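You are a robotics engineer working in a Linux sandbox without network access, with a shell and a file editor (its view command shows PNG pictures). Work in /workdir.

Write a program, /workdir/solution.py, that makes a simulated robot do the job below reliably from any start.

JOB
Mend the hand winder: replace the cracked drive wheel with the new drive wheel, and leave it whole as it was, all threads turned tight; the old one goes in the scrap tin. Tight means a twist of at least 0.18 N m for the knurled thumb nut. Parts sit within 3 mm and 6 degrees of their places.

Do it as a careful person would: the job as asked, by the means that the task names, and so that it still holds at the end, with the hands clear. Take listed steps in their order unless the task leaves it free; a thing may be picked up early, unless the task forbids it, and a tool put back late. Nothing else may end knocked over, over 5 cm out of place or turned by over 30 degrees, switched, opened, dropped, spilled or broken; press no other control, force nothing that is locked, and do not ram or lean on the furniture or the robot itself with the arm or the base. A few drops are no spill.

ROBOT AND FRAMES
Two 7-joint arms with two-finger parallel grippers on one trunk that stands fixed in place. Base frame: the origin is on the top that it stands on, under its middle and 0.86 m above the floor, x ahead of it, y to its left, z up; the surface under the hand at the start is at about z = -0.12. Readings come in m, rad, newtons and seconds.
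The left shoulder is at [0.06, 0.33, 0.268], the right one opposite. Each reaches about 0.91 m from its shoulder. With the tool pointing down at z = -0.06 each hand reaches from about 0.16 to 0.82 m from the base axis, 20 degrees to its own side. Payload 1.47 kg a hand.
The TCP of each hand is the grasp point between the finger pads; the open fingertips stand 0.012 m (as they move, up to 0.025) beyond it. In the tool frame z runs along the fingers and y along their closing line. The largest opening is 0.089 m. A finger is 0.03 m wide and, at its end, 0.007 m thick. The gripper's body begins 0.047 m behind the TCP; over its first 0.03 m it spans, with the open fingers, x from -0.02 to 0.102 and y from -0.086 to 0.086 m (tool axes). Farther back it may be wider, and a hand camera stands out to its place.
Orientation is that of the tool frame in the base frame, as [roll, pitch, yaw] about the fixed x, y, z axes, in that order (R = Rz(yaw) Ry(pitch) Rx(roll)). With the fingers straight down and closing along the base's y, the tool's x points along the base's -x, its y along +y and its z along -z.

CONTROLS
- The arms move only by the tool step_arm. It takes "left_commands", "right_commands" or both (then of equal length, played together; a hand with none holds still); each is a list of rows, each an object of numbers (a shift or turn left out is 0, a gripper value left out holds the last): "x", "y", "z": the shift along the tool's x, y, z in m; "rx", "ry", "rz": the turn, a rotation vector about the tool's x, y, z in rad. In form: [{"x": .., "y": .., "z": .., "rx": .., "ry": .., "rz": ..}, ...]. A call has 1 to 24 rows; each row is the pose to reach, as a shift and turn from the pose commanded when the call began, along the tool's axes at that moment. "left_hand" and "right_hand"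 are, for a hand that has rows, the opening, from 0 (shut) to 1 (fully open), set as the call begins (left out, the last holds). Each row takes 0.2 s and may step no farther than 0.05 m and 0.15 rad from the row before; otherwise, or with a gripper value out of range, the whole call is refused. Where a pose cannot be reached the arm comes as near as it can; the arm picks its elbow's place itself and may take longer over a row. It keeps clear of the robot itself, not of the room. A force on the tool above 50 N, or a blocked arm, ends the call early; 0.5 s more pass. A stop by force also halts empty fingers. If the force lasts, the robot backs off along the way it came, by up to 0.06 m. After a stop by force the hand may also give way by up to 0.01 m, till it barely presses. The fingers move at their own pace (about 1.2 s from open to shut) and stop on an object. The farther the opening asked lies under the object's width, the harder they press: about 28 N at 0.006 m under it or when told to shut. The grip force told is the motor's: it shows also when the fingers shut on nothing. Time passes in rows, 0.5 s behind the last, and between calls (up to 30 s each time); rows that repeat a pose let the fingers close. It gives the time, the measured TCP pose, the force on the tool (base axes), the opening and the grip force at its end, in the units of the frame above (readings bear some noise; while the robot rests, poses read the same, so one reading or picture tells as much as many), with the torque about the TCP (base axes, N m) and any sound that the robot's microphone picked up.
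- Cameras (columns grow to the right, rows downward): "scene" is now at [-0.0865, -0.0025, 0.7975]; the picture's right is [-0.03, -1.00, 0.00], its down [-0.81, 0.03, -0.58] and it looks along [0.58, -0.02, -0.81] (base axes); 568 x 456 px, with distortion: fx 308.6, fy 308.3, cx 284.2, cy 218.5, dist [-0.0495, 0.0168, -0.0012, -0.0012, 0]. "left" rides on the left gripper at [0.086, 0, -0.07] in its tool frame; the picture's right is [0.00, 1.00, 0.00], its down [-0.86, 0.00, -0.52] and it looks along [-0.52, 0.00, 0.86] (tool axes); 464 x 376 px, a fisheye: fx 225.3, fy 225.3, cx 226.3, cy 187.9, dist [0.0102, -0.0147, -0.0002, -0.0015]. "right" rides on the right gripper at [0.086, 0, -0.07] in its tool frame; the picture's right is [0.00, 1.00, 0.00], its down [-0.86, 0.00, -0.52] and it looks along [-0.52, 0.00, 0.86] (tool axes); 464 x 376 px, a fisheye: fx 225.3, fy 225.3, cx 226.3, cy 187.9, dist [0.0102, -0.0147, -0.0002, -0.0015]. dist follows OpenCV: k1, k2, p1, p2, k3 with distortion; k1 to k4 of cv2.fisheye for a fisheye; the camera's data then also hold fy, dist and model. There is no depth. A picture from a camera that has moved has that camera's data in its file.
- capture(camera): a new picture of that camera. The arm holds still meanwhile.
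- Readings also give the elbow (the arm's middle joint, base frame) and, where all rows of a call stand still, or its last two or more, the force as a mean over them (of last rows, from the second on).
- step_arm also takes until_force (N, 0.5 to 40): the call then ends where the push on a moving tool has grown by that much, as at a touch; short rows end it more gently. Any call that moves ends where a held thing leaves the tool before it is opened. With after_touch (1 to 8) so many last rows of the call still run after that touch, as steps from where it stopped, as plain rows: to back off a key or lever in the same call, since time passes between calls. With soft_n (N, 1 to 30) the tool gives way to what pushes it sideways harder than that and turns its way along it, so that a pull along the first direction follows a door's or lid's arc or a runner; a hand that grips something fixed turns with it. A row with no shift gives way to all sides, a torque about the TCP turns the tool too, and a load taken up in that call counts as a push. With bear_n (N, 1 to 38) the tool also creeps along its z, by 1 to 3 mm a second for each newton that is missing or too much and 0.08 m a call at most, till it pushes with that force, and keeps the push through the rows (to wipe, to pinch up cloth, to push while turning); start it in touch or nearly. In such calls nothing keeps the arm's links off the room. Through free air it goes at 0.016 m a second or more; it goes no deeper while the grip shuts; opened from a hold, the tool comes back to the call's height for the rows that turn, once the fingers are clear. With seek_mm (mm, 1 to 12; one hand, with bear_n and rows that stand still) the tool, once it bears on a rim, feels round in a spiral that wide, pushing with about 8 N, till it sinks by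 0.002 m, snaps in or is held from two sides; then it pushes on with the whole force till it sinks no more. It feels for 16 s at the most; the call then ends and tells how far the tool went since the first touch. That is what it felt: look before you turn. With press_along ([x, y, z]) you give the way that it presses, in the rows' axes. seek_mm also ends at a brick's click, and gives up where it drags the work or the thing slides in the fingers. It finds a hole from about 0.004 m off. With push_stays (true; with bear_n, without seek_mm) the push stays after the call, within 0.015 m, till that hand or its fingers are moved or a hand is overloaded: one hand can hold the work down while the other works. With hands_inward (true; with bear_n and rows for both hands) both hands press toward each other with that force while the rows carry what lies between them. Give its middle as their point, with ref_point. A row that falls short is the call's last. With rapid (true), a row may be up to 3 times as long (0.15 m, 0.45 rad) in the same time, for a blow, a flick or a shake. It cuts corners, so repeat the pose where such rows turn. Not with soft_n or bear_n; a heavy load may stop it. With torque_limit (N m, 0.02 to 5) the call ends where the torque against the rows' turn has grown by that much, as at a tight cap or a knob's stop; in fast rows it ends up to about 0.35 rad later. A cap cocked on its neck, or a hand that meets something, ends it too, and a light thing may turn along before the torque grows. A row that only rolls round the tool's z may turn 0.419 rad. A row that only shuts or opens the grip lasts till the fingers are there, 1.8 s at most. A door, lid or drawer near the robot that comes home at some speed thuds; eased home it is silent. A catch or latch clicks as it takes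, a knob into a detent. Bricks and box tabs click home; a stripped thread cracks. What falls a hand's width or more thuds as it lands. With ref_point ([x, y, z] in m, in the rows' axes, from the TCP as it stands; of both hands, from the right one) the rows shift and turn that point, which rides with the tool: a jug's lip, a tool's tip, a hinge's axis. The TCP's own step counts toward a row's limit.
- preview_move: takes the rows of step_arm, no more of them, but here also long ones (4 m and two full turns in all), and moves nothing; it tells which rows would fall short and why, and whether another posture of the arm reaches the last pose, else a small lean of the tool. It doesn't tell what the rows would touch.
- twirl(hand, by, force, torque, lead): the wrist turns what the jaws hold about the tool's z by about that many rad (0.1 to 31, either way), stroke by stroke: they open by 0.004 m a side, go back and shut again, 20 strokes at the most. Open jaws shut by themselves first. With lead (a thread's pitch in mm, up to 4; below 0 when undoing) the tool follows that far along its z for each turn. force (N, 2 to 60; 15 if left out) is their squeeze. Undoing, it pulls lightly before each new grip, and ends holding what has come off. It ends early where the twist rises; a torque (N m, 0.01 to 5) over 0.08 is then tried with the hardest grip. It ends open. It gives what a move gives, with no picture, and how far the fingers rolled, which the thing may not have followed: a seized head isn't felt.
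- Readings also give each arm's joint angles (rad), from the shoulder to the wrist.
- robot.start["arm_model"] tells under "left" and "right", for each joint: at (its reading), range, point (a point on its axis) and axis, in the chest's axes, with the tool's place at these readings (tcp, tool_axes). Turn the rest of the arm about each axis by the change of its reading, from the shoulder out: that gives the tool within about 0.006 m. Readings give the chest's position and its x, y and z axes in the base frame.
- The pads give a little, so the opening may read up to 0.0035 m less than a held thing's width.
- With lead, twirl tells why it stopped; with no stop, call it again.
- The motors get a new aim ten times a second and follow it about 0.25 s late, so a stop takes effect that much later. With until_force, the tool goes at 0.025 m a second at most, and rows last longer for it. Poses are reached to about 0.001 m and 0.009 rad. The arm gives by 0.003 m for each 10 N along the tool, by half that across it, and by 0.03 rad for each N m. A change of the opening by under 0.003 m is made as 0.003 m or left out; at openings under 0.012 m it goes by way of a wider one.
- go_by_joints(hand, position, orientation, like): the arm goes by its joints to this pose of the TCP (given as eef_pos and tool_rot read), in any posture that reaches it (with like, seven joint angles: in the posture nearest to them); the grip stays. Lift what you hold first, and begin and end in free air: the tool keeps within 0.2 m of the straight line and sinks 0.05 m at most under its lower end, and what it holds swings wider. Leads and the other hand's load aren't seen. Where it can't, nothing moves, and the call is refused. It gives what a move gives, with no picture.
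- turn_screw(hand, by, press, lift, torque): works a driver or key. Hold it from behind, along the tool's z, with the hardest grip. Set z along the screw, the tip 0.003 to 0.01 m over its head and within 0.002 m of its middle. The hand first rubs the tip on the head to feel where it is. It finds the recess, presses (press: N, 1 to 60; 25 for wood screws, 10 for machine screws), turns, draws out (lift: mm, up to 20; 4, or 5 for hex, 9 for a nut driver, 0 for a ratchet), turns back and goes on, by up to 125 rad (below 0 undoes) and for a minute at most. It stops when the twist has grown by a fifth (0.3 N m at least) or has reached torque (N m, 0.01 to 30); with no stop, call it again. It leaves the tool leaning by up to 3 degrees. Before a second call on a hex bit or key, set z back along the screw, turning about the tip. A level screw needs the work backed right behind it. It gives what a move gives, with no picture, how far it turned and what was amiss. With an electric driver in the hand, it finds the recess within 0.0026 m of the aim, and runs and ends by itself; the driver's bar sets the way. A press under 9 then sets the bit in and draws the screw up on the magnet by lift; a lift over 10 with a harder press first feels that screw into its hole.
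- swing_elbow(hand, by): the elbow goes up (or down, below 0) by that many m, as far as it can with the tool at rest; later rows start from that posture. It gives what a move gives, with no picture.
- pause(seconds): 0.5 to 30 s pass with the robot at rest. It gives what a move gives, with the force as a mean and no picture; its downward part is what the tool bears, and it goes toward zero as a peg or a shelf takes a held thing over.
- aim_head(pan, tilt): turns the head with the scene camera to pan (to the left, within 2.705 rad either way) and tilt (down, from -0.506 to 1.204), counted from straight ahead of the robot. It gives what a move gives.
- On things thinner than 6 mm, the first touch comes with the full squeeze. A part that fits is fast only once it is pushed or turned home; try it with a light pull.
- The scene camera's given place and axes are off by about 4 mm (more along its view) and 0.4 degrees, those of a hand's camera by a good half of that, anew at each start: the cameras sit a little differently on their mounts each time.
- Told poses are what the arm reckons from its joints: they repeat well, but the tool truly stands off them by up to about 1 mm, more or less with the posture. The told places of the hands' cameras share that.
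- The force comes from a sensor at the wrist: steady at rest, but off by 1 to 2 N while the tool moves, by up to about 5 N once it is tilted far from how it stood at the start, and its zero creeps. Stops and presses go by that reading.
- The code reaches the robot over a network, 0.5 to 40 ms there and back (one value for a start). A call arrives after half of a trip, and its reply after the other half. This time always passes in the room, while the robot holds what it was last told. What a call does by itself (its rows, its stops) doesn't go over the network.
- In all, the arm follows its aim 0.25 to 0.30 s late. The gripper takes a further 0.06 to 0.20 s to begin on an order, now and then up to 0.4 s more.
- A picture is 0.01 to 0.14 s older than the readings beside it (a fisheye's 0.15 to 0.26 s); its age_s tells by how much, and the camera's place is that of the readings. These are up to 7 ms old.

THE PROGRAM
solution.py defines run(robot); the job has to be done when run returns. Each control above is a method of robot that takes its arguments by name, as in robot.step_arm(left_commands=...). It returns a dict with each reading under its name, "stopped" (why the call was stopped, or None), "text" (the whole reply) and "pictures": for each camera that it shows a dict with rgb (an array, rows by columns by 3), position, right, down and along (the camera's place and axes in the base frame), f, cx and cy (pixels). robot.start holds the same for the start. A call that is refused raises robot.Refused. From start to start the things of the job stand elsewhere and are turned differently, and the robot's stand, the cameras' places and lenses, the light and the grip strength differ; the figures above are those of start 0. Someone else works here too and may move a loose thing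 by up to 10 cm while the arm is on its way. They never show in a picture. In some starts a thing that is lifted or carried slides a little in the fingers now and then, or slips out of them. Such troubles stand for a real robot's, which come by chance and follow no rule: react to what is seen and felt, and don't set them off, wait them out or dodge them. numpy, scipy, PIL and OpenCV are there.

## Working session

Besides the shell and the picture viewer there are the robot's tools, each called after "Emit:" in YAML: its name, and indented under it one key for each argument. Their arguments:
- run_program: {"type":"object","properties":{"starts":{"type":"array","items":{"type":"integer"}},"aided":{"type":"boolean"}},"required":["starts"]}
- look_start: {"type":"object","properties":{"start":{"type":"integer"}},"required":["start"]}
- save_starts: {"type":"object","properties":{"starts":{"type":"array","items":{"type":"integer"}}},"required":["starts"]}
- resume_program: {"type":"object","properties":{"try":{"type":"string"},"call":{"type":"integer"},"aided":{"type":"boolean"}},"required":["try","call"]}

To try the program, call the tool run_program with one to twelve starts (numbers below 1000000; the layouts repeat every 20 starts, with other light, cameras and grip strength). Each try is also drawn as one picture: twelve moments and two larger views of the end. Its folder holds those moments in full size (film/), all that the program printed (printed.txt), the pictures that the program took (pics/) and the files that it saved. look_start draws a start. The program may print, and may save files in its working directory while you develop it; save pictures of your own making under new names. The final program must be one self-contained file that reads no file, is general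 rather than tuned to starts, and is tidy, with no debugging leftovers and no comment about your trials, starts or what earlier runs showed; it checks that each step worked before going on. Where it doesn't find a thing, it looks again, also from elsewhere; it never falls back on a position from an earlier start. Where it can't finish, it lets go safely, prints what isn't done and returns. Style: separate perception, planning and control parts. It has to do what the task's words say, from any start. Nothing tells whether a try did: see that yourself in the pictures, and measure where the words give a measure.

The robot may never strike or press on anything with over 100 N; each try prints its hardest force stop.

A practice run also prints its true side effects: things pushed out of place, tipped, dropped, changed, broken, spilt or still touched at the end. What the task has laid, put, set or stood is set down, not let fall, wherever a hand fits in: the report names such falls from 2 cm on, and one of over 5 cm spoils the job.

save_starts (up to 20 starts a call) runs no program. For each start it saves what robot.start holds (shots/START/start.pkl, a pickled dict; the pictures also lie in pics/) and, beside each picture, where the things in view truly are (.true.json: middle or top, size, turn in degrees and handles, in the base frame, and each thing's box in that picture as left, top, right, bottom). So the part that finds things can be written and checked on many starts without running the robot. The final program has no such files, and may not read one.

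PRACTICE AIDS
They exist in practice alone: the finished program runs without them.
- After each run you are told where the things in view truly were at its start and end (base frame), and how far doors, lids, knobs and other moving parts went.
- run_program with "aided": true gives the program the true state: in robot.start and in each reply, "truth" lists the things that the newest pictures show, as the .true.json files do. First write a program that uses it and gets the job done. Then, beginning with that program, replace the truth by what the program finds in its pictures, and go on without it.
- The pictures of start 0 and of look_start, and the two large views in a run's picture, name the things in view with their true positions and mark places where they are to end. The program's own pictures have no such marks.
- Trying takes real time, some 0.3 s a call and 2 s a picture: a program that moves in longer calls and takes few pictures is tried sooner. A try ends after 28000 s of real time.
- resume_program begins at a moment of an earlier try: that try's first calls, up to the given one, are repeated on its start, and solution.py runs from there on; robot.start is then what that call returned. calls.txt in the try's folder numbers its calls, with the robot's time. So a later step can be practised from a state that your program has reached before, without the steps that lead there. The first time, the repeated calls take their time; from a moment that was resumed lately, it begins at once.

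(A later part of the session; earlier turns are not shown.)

```bash
cd /workdir; cat src/d_fit.py src/dc.py src/e_find.py
```

```text
@dataclass
class Body:
    """Rigidly joined solids at a pose, which a fit may change by about `slack`."""
    solids: list
    pose: np.ndarray
    slack: tuple = None    # shifts along and turns about its own axes; None if it only hides
    support: float = 0.0   # share of its outline that the last fit found in the pictures

    @property
    def top(self):
        return max(apply(self.pose, [*s.at, z])[2] for s in self.solids for z in (s.bottom, s.top))

    def beside(self, points):
        """How far each point lies outside the body's footprint."""
        local = apply(inverse(self.pose), points)
        return np.min([solid.beside(local) for solid in self.solids], axis=0)

    def distance(self, points):
        local = apply(inverse(self.pose), points)
        return np.min([solid.distance(local) for solid in self.solids], axis=0)


def outline_seen(view, body, others, creases=False):
    """A body's unhidden outline: points and normals in its frame, and the solid of each."""
    eye = apply(inverse(body.pose), view.eye)
    contours = [solid.contour(eye, creases) for solid in body.solids]
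    points, normals = (np.vstack(part) for part in zip(*contours))
    owner = np.repeat(np.arange(len(contours)), [len(c[0]) for c in contours])
    sight = apply(body.pose, points + 0.0005 * normals) - view.eye
    distance = np.linalg.norm(sight, axis=1)
    seen = view.shows(view.project(view.eye + sight))
    for other in [body, *others, *view.fingers()]:
        eye, rays = apply(inverse(other.pose), view.eye), unit(sight) @ other.pose[:3, :3]
        for k, solid in enumerate(other.solids):
            own = (owner == k) & (other is body and not solid.holes)
            seen &= own | (solid.hit(eye, rays) > distance - 0.002)
    return points[seen], normals[seen], owner[seen]


def in_picture(view, pose, points, normals):
    """Outline points as pixels, with the direction across the outline in the picture."""
    pixels = view.project(apply(pose, points))
    return pixels, unit(view.project(apply(pose, points + 0.0002 * normals)) - pixels)


def nearest_edges(view, pixels, across, reach):
    """For each pixel the offset to the likeliest colour edge across it, and its clearness."""
    step = 0.5
    offsets = np.arange(-reach - 2, reach + 2.1, step)
    profile = view.sample(view.rgb, pixels[:, None] + offsets[:, None] * across[:, None])
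    slope = np.linalg.norm(ndimage.gaussian_filter1d(profile, 1.2, axis=1, order=1), axis=2) / step
    before, here, after = slope[:, :-2], slope[:, 1:-1], slope[:, 2:]
    peak = (here >= before) & (here > after) & (np.abs(offsets[1:-1]) <= reach)
    merit = peak * np.sqrt(here) * np.exp(-(offsets[1:-1] / reach) ** 2)
    best = np.arange(len(pixels)), merit.argmax(axis=1)
    between = 0.5 * (before - after)[best] / np.minimum((before - 2 * here + after)[best], -1e-6)
    clearness = peak[best] * np.clip((here[best] - 4) / 16, 0, 1)
    offset = offsets[1:-1][best[1]] + step * np.clip(between, -1, 1)
    # A bright side glows a little into a dark one.
    inner, outer = (view.sample(view.rgb, pixels + (offset + k)[:, None] * across).mean(axis=1)
                    for k in (-2, 2))
    return offset - 0.45 * (inner - outer) / (inner + outer + 20), clearness


def edge_offsets(view, body, others, reach):
    """Outline points in the base frame, how a shift of each shows, and where its edge lies."""
    points, normals, _ = outline_seen(view, body, others)
    pixels, across = in_picture(view, body.pose, points, normals)
    points = apply(body.pose, points)
    effect = np.stack([np.sum((view.project(points + 1e-5 * axis) - pixels) * across, axis=1) / 1e-5
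                       for axis in np.eye(3)], axis=1)
    return (points, effect, *nearest_edges(view, pixels, across, reach))


def effect_of_step(levers, effect, axes):
    """How points' edges move with a shift along and a turn about the axes of a pose."""
    return np.c_[effect @ axes[:3, :3], np.cross(levers, effect) @ axes[:3, :3]]


MOUNT_SLACK = np.array([0.003] * 3 + [0.004] * 3)


def fit(views, bodies, reaches=(5, 4, 3, 2, 2), mount=None):
    """Move the bodies till their outlines lie on the pictures' edges.

    With `mount` the error of the camera's mount is fitted too, in place.
    """
    free = [b for b in bodies if b.slack is not None]
    slack = np.maximum(np.concatenate([b.slack for b in free] + [MOUNT_SLACK]), 1e-7)
    change = np.concatenate([np.zeros(6 * len(free)), np.zeros(6) if mount is None else mount])
    for reach in reaches:
        rows, offsets, clearness, owner = [], [], [], []
        for view in views:
            for k, body in enumerate(free):
                points, effect, offset, clear = edge_offsets(
                    view, body, [b for b in bodies if b is not body], reach)
                row = np.zeros((len(points), len(slack)))
                row[:, 6 * k:6 * k + 6] = effect_of_step(points - body.pose[:3, 3], effect, body.pose)
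                if mount is not None:
                    row[:, -6:] = -effect_of_step(points - view.eye, effect, view.tool)
                for pile, more in zip((rows, offsets, clearness, owner),
                                      (row, offset, clear, np.full(len(points), k))):
                    pile.append(more)
        rows, offsets, clearness, owner = map(np.concatenate, (rows, offsets, clearness, owner))
        step = np.zeros(len(slack))
        for width in (reach, reach / 2, reach / 4):
            weight = 0.5 * clearness / (1 + ((offsets - rows @ step) / width) ** 2) ** 2
            step = np.linalg.solve((rows.T * weight) @ rows + np.diag(slack ** -2),
                                   (rows.T * weight) @ offsets - change / slack ** 2)
        change += step
        found = (clearness > 0.2) & (np.abs(offsets - rows @ step) < 1.0)
        for k, body in enumerate(free):
            body.pose = nudged(body.pose, step[6 * k:6 * k + 6], body.pose)
            body.support = found[owner == k].sum() / max(np.sum(owner == k), 15)
        if mount is not None:
            mount += step[-6:]
            for view in views:
                view.remount(mount)
import numpy as np, pickle
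from scipy.spatial.transform import Rotation as Rot
def rz(a): return Rot.from_euler('z',a).as_matrix()
def ry(a): return Rot.from_euler('y',a).as_matrix()
def wrap(a): return (a+np.pi)%(2*np.pi)-np.pi
FLIP=np.diag([1.,-1,-1])
def down(yaw,pitch=0): return rz(yaw)@FLIP@ry(pitch)
LOG=[]
class Arm:
    def __init__(s,robot,hand,st):
        s.r=robot;s.h=hand;s.st=st; s.sync()
        m=robot.start['arm_model'][hand]
        s.sh=np.array(m['point'][0])+robot.start['chest position']; s.sg=np.sign(m['axis'][6][2])
    def sync(s): s.cp=s.p;s.cR=s.R
    def upd(s,r): s.st.update(r); return s.st
    def g(s,k): return s.st[s.h+'_'+k]
    @property
    def p(s): return np.array(s.g('eef_pos'))
    @property
    def R(s): return Rot.from_euler('xyz',s.g('tool_rot')).as_matrix()
    @property
    def rho(s): return s.sg*s.g('joint angles')[6]
    def az(s,p): return np.arctan2(p[1]-s.sh[1],p[0]-s.sh[0])
    def play(s,poses,grip=None,**kw):
        for i in range(0,len(poses),24):
            ch=poses[i:i+24]
            rows=[dict(zip(['x','y','z','rx','ry','rz'],map(float,np.r_[s.cR.T@(p-s.cp),Rot.from_matrix(s.cR.T@R).as_rotvec()]))) for p,R in ch]
            a={s.h+'_commands':rows}
            if grip is not None: a[s.h+'_hand']=float(min(1,grip/0.0888))
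            r=s.upd(s.r.step_arm(**a,**kw))
            s.cp,s.cR=ch[-1]
            if r['stopped']:
                s.sync()
                if 'as was asked' not in r['stopped']: print('STOP',s.h,r['time'],r['stopped'])
                return r
        return r
    def line(s,p0,R0,p,R,step=0.04,turn=None):
        if turn is None: turn=0
        rv=Rot.from_matrix(R0.T@rz(-turn)@R).as_rotvec()
        n=max(1,int(np.ceil(max(np.linalg.norm(p-p0)/step,(np.linalg.norm(rv)+abs(turn))/0.14))))
        return [(p0+(p-p0)*k/n,rz(turn*k/n)@R0@Rot.from_rotvec(rv*k/n).as_matrix()) for k in range(1,n+1)]
    def go(s,p,R=None,step=0.04,hold=0,**kw):
        p=np.array(p,float); R=s.cR if R is None else R
        return s.play(s.line(s.cp,s.cR,p,R,step)+[(p,R)]*hold,**kw)
    def roll(s,a,hold=0,**kw):
        n=int(np.ceil(abs(a)/0.41))
        po=[(s.cp,s.cR@rz(a*k/n)) for k in range(1,n+1)]
        return s.play(po+po[-1:]*hold,**kw)
    def travel(s,p,R,z,**kw):
        p=np.array(p,float)
        if s.cp[2]<z-0.002: s.go([*s.cp[:2],z])
        yaw=np.arctan2(R[1,0],R[0,0]); y0=np.arctan2(s.cR[1,0],s.cR[0,0])
        rho=wrap(yaw-s.az(p)); want=rho-s.rho+wrap(s.az(p)-s.az(s.cp)); turn=want+wrap(yaw-y0-want)
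        if abs(rho-s.rho)>0.7 and abs(turn)>0.7 and s.cR[2,2]<-0.99:
            s.roll(-(rho-s.rho))
            y1=np.arctan2(s.cR[1,0],s.cR[0,0]); turn=wrap(yaw-y1)
        top=np.array([*p[:2],max(z,p[2])])
        return s.play(s.line(s.cp,s.cR,top,R,turn=turn)+s.line(top,R,p,R)+[(p,R)],**kw)
    def grip(s,gap): return s.play([(s.cp,s.cR)],grip=gap)
    def cap(s,name,cam=None):
        r=s.upd(s.r.capture(camera=cam or s.h)); c=cam or s.h
        LOG.append(dict(name=name,cam=c,pic=r['pictures'][c],p=s.p,R=s.R,gap=s.g('finger_gap'),truth=r.get('truth'),time=r['time'],cp=s.cp))
        for t in r.get('truth',[]):
            if 'centre' in t and 'size' in t: s.st.setdefault('T',{})[t['name']]=t
        return r
def run(robot):
    try: main(robot)
    finally: pickle.dump(LOG,open('log.pkl','wb'))
def main(robot):
    st=dict(robot.start); st['T']={t['name']:t for t in st['truth'] if 'centre' in t and 'size' in t}; T=st['T']
    L=Arm(robot,'left',st);Rr=Arm(robot,'right',st)
    W=np.array(T['winder base']['centre']); z0=T['winder base']['foot_top_z'][0]; sg=np.sign(W[1])
    U=np.array([0,sg,0.]); V=np.array([-sg,0,0.]); O=np.array([*W[:2],z0]); Z=np.array([0,0,1.])
    A,B=(L,Rr) if sg>0 else (Rr,L)
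    def rest(a,first=False):
        s=1 if a.h=='left' else -1
        a.travel([0.36,s*0.48,z0+0.36],down(-s*np.pi/2),z0+0.36 if first else z0+0.3)
    rest(L,True);rest(Rr,True)
    A.cap('scene0','scene')
    d=O-[-0.087,0,0.8]; robot.aim_head(pan=float(np.arctan2(d[1],d[0])),tilt=float(min(1.2,np.arctan2(-d[2],np.hypot(d[0],d[1])))))
    A.cap('scene1','scene')
    yaw=np.arctan2(-U[1],-U[0]); R=down(yaw)
    def calib(a,tag):
        a.travel(O+Z*0.22,R,z0+0.3); a.cap(tag+'_hi')
        a.go(O+Z*0.145,hold=1); a.cap(tag+'_0')
        r0=a.rho; done=0
        for k,rho in enumerate([-2.4,-0.8,0.8,2.4]):
            a.roll(-(rho-a.rho),hold=1); a.cap(f'{tag}_r{k}')
        a.roll(-(r0-a.rho)); a.go(O+Z*0.145,R)
    calib(A,'calA')
    core=O-U*0.0285
    A.go(core+Z*0.16,grip=0.0,hold=5); A.cap('shut'); A.go(core+Z*0.145); r=A.go(core+Z*0.13,step=0.001,until_force=2); print('touch core',A.p-O,A.g('contact_force'))
    def fine(a,p,tag):
        for k in range(3):
            e=a.p-p; print('   fine',tag,k,np.round(e*1e3,1))
            if k<2: a.go(a.cp-e*(1.0 if tag[0]=='c' else 0.6))
    def pick(a,name,p,R,h,w,tag):
        a.travel(p+Z*(h+0.06),R,z0+0.15,grip=w+0.02); a.cap(tag+'_look')
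        t=T[name]; q=np.array([*t['centre'][:2],p[2]])
        if np.linalg.norm(q-p)>0.004: print('MOVED',name,q-p,t['tilt']); p=q; a.go(p+Z*(h+0.06),hold=1); a.cap(tag+'_look2')
        a.go(p+Z*h,hold=1); fine(a,p+Z*h,tag); a.cap(tag+'_at'); a.grip(0); a.cap(tag+'_grip')
        print('gripped',tag,a.g('finger_gap'),a.g('grip_force'),a.g('contact_force')); rel(a,name)
        a.go(a.cp+Z*0.03,step=0.01); a.go([*a.cp[:2],z0+0.15]); a.cap(tag+'_up'); rel(a,name)
    def rel(a,name):
        t=T[name]; print('    rel',name,np.round(a.R.T@(np.array(t['centre'])-a.p)*1e3,1),t['yaw'],t['tilt'],a.g('finger_gap'),st['time'])
    def put(a,name,p,R,h,w,tag):
        a.travel(p+Z*(h+0.012),R,z0+0.15); a.cap(tag+'_over'); rel(a,name)
        a.go(p+Z*(h-0.006),step=0.003,until_force=3); print('put',tag,np.round(a.p-p-Z*h,4)); a.grip(w+0.02); a.go([*a.cp[:2],z0+0.15],hold=1); a.cap(tag+'_left')
    s1=O+U*0.25+V*0.03; s2=O+U*0.17+V*0.03
    A.go(core+Z*0.16,grip=0.05)
    pick(A,'winding core',core+Z*0.05,R,0.048,0.029,'core'); put(A,'winding core',s1,R,0.048,0.029,'core')
    pick(A,'hand crank',O+U*0.0285+Z*0.05,R,0.024,0.054,'krank'); put(A,'hand crank',s2,R,0.024,0.054,'krank')
    for k,s in enumerate([1,-1]):
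        A.travel(O+U*0.09*s+Z*0.12,R,z0+0.12,grip=0.04); A.cap(f'nut{k}_look'); A.go(O+U*0.09*s+Z*0.077,hold=1); A.cap(f'nut{k}_at')
    A.go(A.cp+Z*0.06)
    pick(A,'hand crank',s2,R,0.024,0.054,'krank2'); put(A,'hand crank',s2+V*0.02,R,0.024,0.054,'krank2')
    pick(A,'winding core',s1,R,0.048,0.029,'core2'); put(A,'winding core',s1+V*0.02,R,0.048,0.029,'core2')
    A.go(A.cp+Z*0.05,grip=0.09); rest(A)
    calib(B,'calB')
    tin=np.array([*T['scrap tin']['centre'][:2],z0])
    B.travel(tin+Z*0.15,R,z0+0.15); B.cap('tin')
    w=np.array([*T['drive wheel']['centre'][:2],z0]); dist=np.linalg.norm((w-B.sh)[:2]); print('wheel dist',dist)
    Rw=down(B.az(w),0.25) if dist>0.66 else down(B.az(w))
    print('tool z',Rw[:,2])
    pick(B,'drive wheel',w,Rw,0.050,0.03,'wheel'); put(B,'drive wheel',O-U*0.19+V*0.03,Rw,0.050,0.03,'wheel')
    rest(B); A.cap('scene2','scene')


def match(view, body, others, shifts=np.zeros((1, 3)), rough=False, creases=False):
    """For each shift of the body, how well its edges and colours match (0 to 1)."""
    points, normals, owner = outline_seen(view, body, others, creases)
    if len(points) < 20:
        return np.zeros(len(shifts))
    some = np.linspace(0, len(points) - 1, min(len(points), 70)).astype(int)
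    points, owner = points[some], owner[some]
    _, across = in_picture(view, body.pose, points, normals[some])
    pixels = view.project(apply(body.pose, points) + shifts[:, None])
    last = np.array(view.rgb.shape[1::-1]) - 1
    (columns, rows), (inner_columns, inner_rows) = (
        np.moveaxis(np.clip(np.rint(p), 0, last).astype(int), -1, 0)
        for p in (pixels, pixels - (2.5 if view.fisheye else 1.5) * across))
    direction = np.rint(np.arctan2(across[:, 1], across[:, 0]) * 8 / np.pi).astype(int) % 8
    colour = np.empty(rows.shape)
    for k in set(owner):
        on = owner == k
        colour[:, on] = view.likeness[body.solids[k].colour][inner_rows[:, on], inner_columns[:, on]]
    edge = (view.rough_edges if rough else view.edges)[direction, rows, columns]
    return np.mean(view.shows(pixels) * (0.15 + 0.85 * colour) * (0.2 + 0.8 * edge), axis=1)


def search(view, solids, guesses, radius, others=(), likely=None):
    """The best match of the solids within `radius` of any guessed pose: (score, pose).

    `likely` weighs places, from 0 to 1.
    """
    best = 0.0, guesses[0]
    for guess in guesses:
        distance = np.linalg.norm(guess[:3, 3] - view.eye)
        cell = min(radius, 0.08 * distance)
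        shifts = lattice(cell, 1.5 * distance / view.focal[0])
        for centre in lattice(radius - 0.01 * cell, 2 * cell):
            pose = shifted(guess, centre)
            weights = likely(pose[:3, 3] + shifts) if likely else 1.0
            if np.max(weights) > best[0]:
                scores = weights * match(view, Body(solids, pose), others, shifts)
                if scores.max() > best[0]:
                    best = scores.max(), shifted(pose, shifts[scores.argmax()])
    return best


def spot(views, solids, guesses, radius, slack, others=(), likely=None):
    """The best match in any of the views, fitted to all of them: (merit from 0 to 2, pose)."""
    found = []
    for view in views:
        score, pose = search(view, solids, guesses, radius, others, likely)
        body = Body(solids, pose, slack)
        fit(views, [body, *others])
        found.append((score + body.support, body.pose))
    return best_of(found)


def turned(pose, angles):
    """The pose turned in place about the vertical by each of the angles."""
    return [frame(pose[:3, 3], turn(UP * angle) @ pose[:3, :3]) for angle in angles]


def find_winder(view, solids):
    """The whole winder anywhere within the arms' reach, found by its blue base."""
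    _, labels = cv2.connectedComponents((view.likeness["blue"] > 0.5).astype(np.uint8))
    sizes = np.bincount(labels.ravel())
    found = []
    for label in [k for k in np.argsort(-sizes) if k > 0 and sizes[k] > 40][:12]:
        pixels = np.argwhere(labels == label)[:, ::-1]
        guesses = []
        for level in np.arange(-0.35, 0.25, 0.05):
            points = view.on_level(pixels, level + 0.01)
            way = np.linalg.svd(points - points.mean(axis=0), full_matrices=False)[2][0]
            if 0.12 < np.ptp(points @ way) < 0.28 and np.linalg.norm(points.mean(axis=0)) < 1.0:
                guess = upright(points.mean(axis=0) - 0.01 * UP, np.arctan2(way[1], way[0]))
                guesses += turned(guess, [k + side for k in (-0.12, 0, 0.12) for side in (0, np.pi)])
        if guesses:
            body = Body(solids, search(view, solids, guesses, 0.06)[1], (0.03, 0.03, 0.05, 0, 0, 0.2))
            fit([view], [body], (3, 3, 2, 2, 2))
            found.append((match(view, body, ())[0], body.pose))
    return best_of(found)


LOOKING = 0.15         # how high over the board the hand looks round
CELL = 0.004           # of the grid on which a fallen part is sought


def colour_hulls(views, colours, known, places):
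    """For each colour, how well the views agree that something unknown of it fills each place."""
    hulls = dict.fromkeys(colours, 0.0)
    for view in views:
        shape = view.rgb[::2, ::2].shape[:2]
        rays = view.rays(2 * np.indices(shape).reshape(2, -1).T[:, ::-1])
        pixels = view.project(places)
        at = tuple(np.clip(np.rint(pixels[..., 1 - k] / 2), 0, shape[k] - 1).astype(int) for k in (0, 1))
        depths = dict.fromkeys(view.likeness, np.full(len(rays), np.inf))
        for body in known + view.fingers():
            eye, turned_rays = apply(inverse(body.pose), view.eye), rays @ body.pose[:3, :3]
            for solid in body.solids:
                depths[solid.colour] = np.minimum(depths[solid.colour], solid.hit(eye, turned_rays))
        nearest = np.min(list(depths.values()), axis=0).reshape(shape)
        in_sight = view.shows(pixels) & (nearest[at] > np.linalg.norm(places - view.eye, axis=-1))
        for colour in colours:
            taken = ndimage.binary_dilation(np.isfinite(depths[colour]).reshape(shape))
            vote = np.where(in_sight & ~taken[at], view.likeness[colour][::2, ::2][at], 0.5)
            hulls[colour] = hulls[colour] + vote / len(views)
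    return hulls


def lies(part):
    """Turns that cover the ways in which a part may lie."""
    if part.solids is PLATE:
        return [turn(yaw * UP) @ turn([0, pitch, 0]) @ turn([roll, 0, 0]) for yaw in circle(72)[:36]
                for pitch in np.linspace(-0.6, 0.6, 7) for roll in circle(16)[:8] - np.pi / 2]
    return [turn(tilt * np.array([np.cos(way), np.sin(way), 0])) @ turn(spin * UP)
            for tilt in np.linspace(0, np.pi, 13) for way in circle(max(round(24 * np.sin(tilt)), 1))
            for spin in circle(12 if part.solids is CRANK else 1)]


def fallen_guesses(views, part, known, likely):
    """Poses below the views in which a part fills the hulls of its colours, best first."""
    shape = np.array([126, 126, 40])
    corner = views[0].tool[:3, 3] - [0.25, 0.25, LOOKING + 0.02]
    places = corner + CELL * np.moveaxis(np.indices(shape), 0, -1)
    hulls = {colour: hull * likely(places) for colour, hull in
             colour_hulls(views, {s.colour for s in part.solids}, known, places).items()}
    seeds = np.argsort(-ndimage.uniform_filter(hulls[part.trunk.colour], 3), axis=None)[:3000]
    probes = [(hulls[s.colour], points - part.middle, weight)
              for s in part.solids for points, weight in zip(s.probes(), (1, -0.3))]
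    guesses = []
    for axes in lies(part):
        fill = 0
        for hull, points, weight in probes:
            steps = np.rint(points @ axes.T / CELL).astype(int) @ [shape[1] * shape[2], shape[2], 1]
            fill += weight * hull.take(seeds + steps[:, None], mode="clip").mean(axis=0)
        middle = places.reshape(-1, 3)[seeds[fill.argmax()]]
        guesses.append((fill.max(), frame(middle - axes @ part.middle, axes)))
    return best_first(guesses)


def hunt(views, part, known, floor, likely):
    """A part that may lie in any way, from views all round: (score, pose).

    `floor` gives the height of the board or the table under points.
    """
    def resting(pose):
        """1 for a pose in which the part is borne up, less if it would fall or is in another's place."""
        points = apply(pose, part.skin)
        gaps = np.min([points[:, 2] - floor(points), *(body.distance(points) for body in known)], axis=0)
        feet = points[gaps < max(gaps.min(), 0) + 0.003] - apply(pose, part.middle)
        overhang = max(np.min(feet[:, :2] @ [np.cos(a), np.sin(a)]) for a in circle(24))
        inner = apply(pose, part.trunk.probes()[0])
        overlap = np.mean(np.min([body.distance(inner) for body in known], axis=0) < 0)
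        doubt = (np.interp(abs(gaps.min()), (0.001, 0.005, 0.008, 0.016), (0, 0.3, 0.3, 0.7))
                 + 0.1 * ramp(overhang, 0.002, 0.006) + 0.7 * ramp(overlap, 0.25, 0.5))
        return max(1 - doubt, 0)

    def levelled(pose):
        middle = apply(pose, part.middle)
        return upright([*middle[:2], floor(middle)], yaw_of(pose))

    def placed(pose):
        shifts = np.vstack([lattice(0.006, 0.003) + z * UP for z in np.linspace(-0.01, 0.01, 5)])
        scores = sum(match(view, Body(part.solids, pose), known, shifts, True, True) for view in views)
        pose = shifted(pose, shifts[scores.argmax()])
        return scores.max() * resting(pose) ** 0.5, pose

    def fitted(pose):
        body = Body(part.solids, pose, (0.004, 0.004, 0.004, 0.15, 0.15, 0.15))
        fit(views, [body, *known], (8, 6, 4, 3, 2, 2))
        score = np.mean([match(view, body, known, creases=True) for view in views])
        return score * resting(body.pose), body.pose

    guesses = fallen_guesses(views, part, known, likely)[:200]
    guesses += [] if part.pose is None else [levelled(part.pose)]
    poses = best_first(map(fitted, best_first(map(placed, guesses))[:10]))[:3]
    poses.append(placed(levelled(poses[0]))[1])
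    if part.solids is PLATE:    # its two large holes may have been taken for each other
        poses += [placed(pose @ frame((x, 0, 0)))[1] for pose in poses[::3]
                  for x in (-2 * AXLE, 2 * AXLE)]
    return best_of(map(fitted, poses))
```

```bash
cd /workdir; cat src/f_bench.py src/h_arm.py
```

```text
ROUGH = (0.02, 0.02, 0, 0, 0, 0.05)           # slack of a large thing that is seen from afar
STANDING = (0.004, 0.004, 0, 0, 0, 0.08)      # slack of a thing that stands on a known level
PLAY = (0.0007, 0.0007, 0, 0, 0, 0.005)       # slack of a part on its seat
LEANING = (0.004, 0.004, 0.003, 0.2, 0.2, 0)  # slack of a wheel that hangs over an edge
GRIPPED = (0.002, 0.002, 0, 0, 0, 0.03)       # slack of a part that the fingers have just shut on
SLIDING = (0.003, 0.003, 0.004, 0.02, 0.02, 0.1)
SURE = 1.25    # the merit from which a match of the board or the tin is believed


class Bench:
    """What is known of the things on the bench, kept up to date from pictures."""

    def __init__(self):
        self.parts = winder_parts()
        self.winder = self.board = self.tin = None

    @property
    def level(self):
        return self.winder[2, 3]

    def parts_in(self, *states):
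        return [p for p in self.parts.values() if p.state in states]

    def winder_solids(self):
        return BASE + [s for p in self.parts_in(State.SEATED) for s in p.on_seat()]

    def loose_bodies(self, but=None):
        parts = self.parts_in(State.LOOSE, State.FALLEN, State.SCRAPPED)
        bodies = [Body(p.solids, p.pose) for p in parts if p is not but]
        return bodies + ([] if self.tin is None or but is TIN else [Body(TIN, self.tin)])

    def bodies(self, but=None):
        """All that is known to stand on the bench or to be held, but for one thing."""
        return [Body(BASE, self.winder), *self.loose_bodies(but),
                *[Body(p.solids, p.pose) for p in self.parts_in(State.SEATED) if p is not but]]

    def move_winder(self, pose):
        self.winder = pose
        for part in self.parts_in(State.SEATED):
            part.pose = pose @ part.seat

    def off_board(self, points):
        """How far each point lies outside the board's edge; below 0 inside it."""
        return np.max(np.abs(apply(inverse(self.board), points)[..., :2]) - BOARD_HALF, axis=-1)

    def floor(self, points):
        return self.level - BOARD_THICK * (self.off_board(points) > 0)

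    def near_board(self, points):
        """How likely each place is for a part; the leaflet beside the board shows parts too."""
        return 1 - 0.5 * ramp(self.off_board(points), 0.025, 0.05)

    def spot_winder(self, view):
        """Find the winder roughly, from afar."""
        score, pose = find_winder(view, self.winder_solids())
        if score > 0.45:
            self.move_winder(pose)
        return score > 0.45

    def range_winder(self, view):
        """Find the winder's place and height with a hand's camera."""
        solids = self.winder_solids()
        guesses = [guess for z in np.arange(-0.06, 0.061, 0.02)
                   for guess in turned(shifted(self.winder, z * UP), (-0.05, 0, 0.05))]
        body = Body(solids, search(view, solids, guesses, 0.05)[1], (0.01, 0.01, 0.02, 0, 0, 0.1))
        fit([view], [body])
        if body.support > 0.6:
            self.move_winder(body.pose)
        return body.support > 0.6

    def fit_winder(self, views, mount=None):
        """Update the winder, and maybe the error of the camera's mount, from views all round."""
        body = Body(self.winder_solids(), self.winder, STANDING)
        fit(views, [body, *self.loose_bodies()], (10, 8, 6, 5, 4, 3, 2, 2), mount)
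        if body.support > 0.65:
            self.move_winder(body.pose)
        return body.support > 0.65

    def see_winder(self, view):
        """Update the winder and the parts on it; False if the picture doesn't show it."""
        solids, others = self.winder_solids(), self.loose_bodies()
        for angles, radius in (((-0.04, 0, 0.04), 0.008), (circle(60), 0.12)):
            score, pose = search(view, solids, turned(self.winder, angles), radius, others)
            whole = Body(solids, pose, STANDING)
            fit([view], [whole, *others])
            if whole.support > 0.55 and score > 0.3:
                base = Body(BASE, whole.pose, PLAY)
                seated = [Body(p.solids, whole.pose @ p.seat, PLAY) for p in self.parts_in(State.SEATED)]
                fit([view], [base, *seated, *others], (2, 2))
                self.winder = base.pose
                for part, body in zip(self.parts_in(State.SEATED), seated):
                    part.pose = body.pose
                return True
        return False

    def height_over_seat(self, view, part):
        """How far a part stands above its seat; None if it isn't seen about there."""
        others, seat = self.bodies(part), self.winder @ part.seat
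        guesses = [shifted(seat, z * UP) for z in np.arange(0, part.rim + 0.002, 0.002)]
        score, pose = search(view, part.solids, guesses, 0.001, others)
        body = Body(part.solids, pose, (0.0005, 0.0005, 0.003, 0, 0, 0.05))
        fit([view], [body, *others], (3, 2, 2))
        return body.pose[2, 3] - seat[2, 3] if body.support > 0.45 and score > 0.3 else None

    def vacant(self, others):
        """A test for places on or near the board that none of the other things takes up."""
        def test(points):
            clear = np.min([body.beside(points) for body in others], axis=0) > 0.008
            return clear & (self.off_board(points) < 0.1)
        return test

    def align(self, view):
        """Correct a camera's place so that its picture shows the winder where that is known to be."""
        solids = self.winder_solids()
        winder = Body(solids, search(view, solids, [self.winder], 0.03)[1], STANDING)
        fit([view], [winder], (2, 2, 2))
        view.pose = shifted(view.pose, self.winder[:3, 3] - winder.pose[:3, 3])

    def spot_board(self, views):
        """Find the board on which the winder stands."""
        merit, pose = spot(views, BOARD, turned(self.winder, circle(120)[:60]), 0.07, ROUGH)
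        if merit > SURE:
            self.board = pose
        return merit > SURE

    def spot_tin(self, views):
        """Find the tin roughly, anywhere on the board."""
        others = self.bodies(TIN)
        merit, pose = spot(views, TIN_EDGES, turned(self.board, circle(36)[:9]), 0.4, STANDING, others,
                           lambda points: self.vacant(others)(points) & (self.off_board(points) < 0))
        if merit > SURE:
            self.tin = pose
        return merit > SURE

    def see_tin(self, *views):
        """Update the tin's pose; False if the pictures don't show it."""
        for angles, radius in (((-0.1, 0, 0.1), 0.035), (circle(48)[:12], 0.13)):
            merit, pose = spot(views, TIN_EDGES, turned(self.tin, angles), radius, STANDING,
                               self.bodies(TIN), self.vacant([Body(BASE, self.winder)]))
            if merit > SURE:
                self.tin = pose
                return True
        return False

    def in_tin(self, part, pose):
        return TIN[0].beside(apply(inverse(self.tin) @ pose, part.skin)).max() < 0.002

    def see_in_tin(self, view, part):
        """True if the picture shows a part standing in the tin."""
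        merit, pose = spot([view], part.solids, [part.pose], 0.015, STANDING, self.bodies(part))
        return merit > 0.8 and self.in_tin(part, pose)

    def spot_wheel(self, view, wheel):
        """Find the new wheel roughly, anywhere about the board, in a picture from afar."""
        others = self.bodies(wheel)
        score, pose = search(view, wheel.solids, [self.board], 0.42, others,
                             lambda points: self.vacant(others)(points) * self.near_board(points))
        if score > 0.35:
            wheel.pose, wheel.state = pose, State.LOOSE

    def standing(self, pose):
        return upright([*pose[:2, 3], self.level], yaw_of(pose))

    def see_part(self, view, part):
        """Update a loose part's pose; False if the picture doesn't show it."""
        others = self.bodies(part)
        angles = circle(60)[:30] - np.pi / 2 if part.solids is PLATE else [0]
        for guesses, radius in (([part.pose], 0.015), (turned(self.standing(part.pose), angles), 0.13)):
            score, pose = search(view, part.solids, guesses, radius, others, self.vacant(others))
            if part.solids is CRANK:
                score, pose = search(view, CRANK, turned(pose, circle(36)), 0.003, others)
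            elif part.slim and self.off_board(pose[:3, 3]) > -0.008:
                score, pose = search(view, part.solids, self.edge_stances(pose), 0.02, others)
            body = Body(part.solids, pose, LEANING if lean_of(pose) > 0.1 else STANDING)
            fit([view], [body, *others])
            if score > 0.3 and body.support > 0.5:
                part.pose = body.pose
                return True
        return False

    def edge_stances(self, pose):
        """How a part may stand about the board's edge: on the board, leaning, or on the table."""
        place, off = pose[:3, 3], self.off_board(pose[:3, 3])
        outward = unit(np.array([self.off_board(place + 0.001 * axis) - off for axis in np.eye(3)]))
        stances = [(0, 0)] * int(off < 0.01) + [(BOARD_THICK, 0)] * int(off > 0.012)
        stances += [(0.002, lean) for lean in (0.22, 0.33, 0.44) if off < 0.035]
        return [frame([*place[:2], self.level - drop], turn(np.cross(UP, outward) * lean))
                for drop, lean in stances]

    def see_round(self, views, held):
        """Check the things below views from all round, and hunt in them for lost parts."""
        for view in views:
            if self.fit_winder(views) or self.see_winder(view):
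                break
        if apart(self.tin, views[0].tool) < 0.25:
            self.see_tin(*views)
        lost = self.parts_in(State.LOST)
        for part in self.parts_in(State.LOOSE, State.FALLEN):
            if part is not held and apart(part.pose, views[0].tool) < 0.2:
                body, others = Body(part.solids, part.pose), self.bodies(part)
                scores = [match(view, body, others, lattice(0.002, 0.001)) for view in views]
                if np.mean(scores, axis=0).max() < 0.5:
                    part.state = State.LOST
                    lost.append(part)
        for part in lost:
            score, pose = hunt(views, part, self.bodies(part), self.floor, self.near_board)
            if score > 0.5:
                self.note_found(part, pose)

    def note_found(self, part, pose):
        """Tell from the pose in which a lost part is found what state it is in."""
        if part.solids is PLATE:    # it looks the same from both sides and from both ends
            flips = [frame(part.middle, axes) @ frame(-part.middle)
                     for axes in map(np.diag, ([1, 1, 1], [1, -1, -1], [-1, 1, -1], [-1, -1, 1]))]
            pose = max((pose @ flip for flip in flips),
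                       key=lambda flipped: flipped[2, 2] + flipped[:3, 0] @ part.pose[:3, 0])
        seat, points = self.winder @ part.seat, apply(pose, part.skin)
        room = min(body.beside(points).min() for body in self.bodies(part))
        part.pose, part.state = pose, State.FALLEN
        if part.solids is OLD_WHEEL and self.in_tin(part, pose):
            part.state = State.SCRAPPED
        elif lean_of(pose) < 0.2:
            if apart(pose, seat) < 0.003 and pose[2, 3] < seat[2, 3] + 0.0075:
                part.pose, part.state = seat, State.SEATED
            elif pose[2, 3] < self.level + 0.003 and room > 0.015 and self.off_board(points).max() < 0:
                part.pose, part.state = self.standing(pose), State.LOOSE

    def see_held(self, view, part, in_hand, slack, sinkings=(0,)):
        """A held part's pose in the tool's frame, from a guess and how far it may have sunk; or None."""
        found = []
        for sinking in sinkings:
            body = Body(part.solids, shifted(view.tool @ in_hand, -sinking * UP), slack)
            fit([view], [body], (6, 5, 4, 3, 2, 2))
            found.append((body.support - 10 * sinking, body))
        body = best_first(found)[0]
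        return inverse(view.tool) @ body.pose if body.support > 0.4 else None

    def see_grip(self, view, part):
        """Note how a part that still stands at its known height sits between the fingers."""
        in_hand = self.see_held(view, part, part.in_hand, GRIPPED)
        part.in_hand = part.in_hand if in_hand is None else in_hand
        part.looks = self.see_held(view, part, part.in_hand, SLIDING)

    def see_slide(self, view, part):
        """Follow a held part that has slid in the fingers; False if it can't be made out any more."""
        if part.looks is None:
            return True
        looks = self.see_held(view, part, part.looks, SLIDING, (0, 0.004, 0.008))
        if looks is None:
            return False
        now, before = (view.project(apply(view.tool @ p, part.corners)) for p in (looks, part.looks))
        if np.linalg.norm(now - before, axis=1).max() > 2:    # pixels; less comes from the background
            part.in_hand, part.looks = looks @ inverse(part.looks) @ part.in_hand, looks
            part.pose = view.tool @ part.in_hand
        return True


# ======================================================================================
# Control
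# ======================================================================================

FULL_GAP = 0.0888
FULL_ROLL = 2.95       # how far the wrist rolls either way


class Arm:
    """One arm with its gripper and its camera."""

    def __init__(self, robot, readings, side):
        self.robot, self.readings, self.side = robot, readings, side
        model = robot.start["arm_model"][side]
        self.shoulder = np.add(model["point"][1], robot.start["chest position"])
        self.roll_sign = np.sign(model["axis"][6][2])
        self.camera = inverse(self.pose) @ camera_pose(robot.start["pictures"][side])    # on the tool
        self.mount = None    # the error of that pose, once it is known
        self.held = None     # the part that it carries
        self.pinch = 0.0     # the opening at which the fingers last closed on something
        self.snaps = 0       # how often something was heard to snap home

    def reading(self, name):
        return np.array(self.readings[f"{self.side}_{name}"])

    @property
    def pose(self):
        axes = Rotation.from_euler("xyz", self.reading("tool_rot")).as_matrix()
        return frame(self.reading("eef_pos"), axes)

    @property
    def gap(self):
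        return self.reading("finger_gap")

    @property
    def load(self):
        return -self.reading("contact_force")[2]

    @property
    def roll(self):
        return self.roll_sign * self.reading("joint angles")[6]

    def step(self, rows, gap=None, **options):
        """Play rows of shifts and turns; True if they ended at the force or twist asked."""
        options[f"{self.side}_commands"] = [dict(zip(("x", "y", "z", "rx", "ry", "rz"), map(float, row)))
                                            for row in rows]
        if gap is not None:
            options[f"{self.side}_hand"] = float(min(gap / FULL_GAP, 1))
        self.readings.update(self.robot.step_arm(**options))
        self.snaps += "snap" in self.readings["text"].partition("heard")[2]
        part, stopped = self.held, self.readings["stopped"]
        if part:
            part.pose = self.pose @ part.in_hand
            if self.gap < self.pinch / 2 or "left the tool" in (stopped or ""):
                self.held, part.state = None, State.LOST
                raise Trouble(f"the {part.name} slipped out of the fingers")
        if stopped and "asked" not in stopped:
            raise Trouble(stopped)
        return bool(stopped)

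    def move(self, goal, step=0.04, gap=None, **options):
        """Go straight to a pose, swinging the way round that the wrist allows."""
        start = self.pose
        sweep = wrap(bearing(self.shoulder, goal) - bearing(self.shoulder, start))
        swing = wrap(self.roll + yaw_of(goal) - yaw_of(start) - sweep) - self.roll + sweep
        poses = straight(start, goal, step, swing)
        for first in range(0, len(poses), 24):
            rows = [inverse(self.pose) @ pose for pose in poses[first:first + 24]]
            if self.step([[*row[:3, 3], *rotvec(row[:3, :3])] for row in rows], gap, **options):
                return True
        return False

    def feel(self, goal, force=5):
        """Go gently to a pose; True if something stops the hand on the way."""
        distance = np.linalg.norm(goal[:3, 3] - self.pose[:3, 3])
        return self.move(goal, max(distance / 20, 0.002), until_force=force)

    def spin(self, angle, rise=0.0, **options):
        """Roll the hand anticlockwise as seen from above, rising as it goes."""
        count = int(abs(angle) / 0.41) + 1
        rows = np.outer(np.arange(1, count + 1) / count, (0, 0, -rise, 0, 0, -angle))
        return self.step(rows, **options)

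    def open(self, gap):
        self.held = None
        self.step([np.zeros(6)], gap)

    def shut(self):
        self.step([np.zeros(6)], 0)

    def shut_on(self, part, width=None):
        self.shut()
        self.pinch = self.gap
        if abs(self.gap - (width or part.width)) > 0.004:
            raise Trouble(f"the fingers did not close on the {part.name}")

    def tighten(self, torque):
        """Turn a gripped nut on, by a turn at most; True if it took the twist.  It ends open."""
        self.readings.update(self.robot.twirl(hand=self.side, by=6, force=30, torque=torque, lead=1))
        return "torque asked" in (self.readings["stopped"] or "")

    def raise_elbow(self):
        """Bring the elbow back up if it has swung to one side, where it would hang low."""
        out = unit(np.cross(UP, wrist_from(self.shoulder, self.pose)))
        if abs((self.reading("elbow") - self.shoulder) @ out) > 0.08:
            self.readings.update(self.robot.swing_elbow(hand=self.side, by=0.2))

    def look(self):
        self.step([np.zeros(6)])
        picture = self.robot.capture(camera=self.side)["pictures"][self.side]
        view = View(picture, self.pose, self.camera, self.gap)
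        return view if self.mount is None else view.remount(self.mount)

    def look_all_ways(self):
        """Four pictures, with the wrist rolled on by about a quarter turn each time."""
        views = []
        for roll in (-2.4, -0.8, 0.8, 2.4):
            self.spin(roll - self.roll)
            views.append(self.look())
        self.spin(-self.roll)
        return views
```

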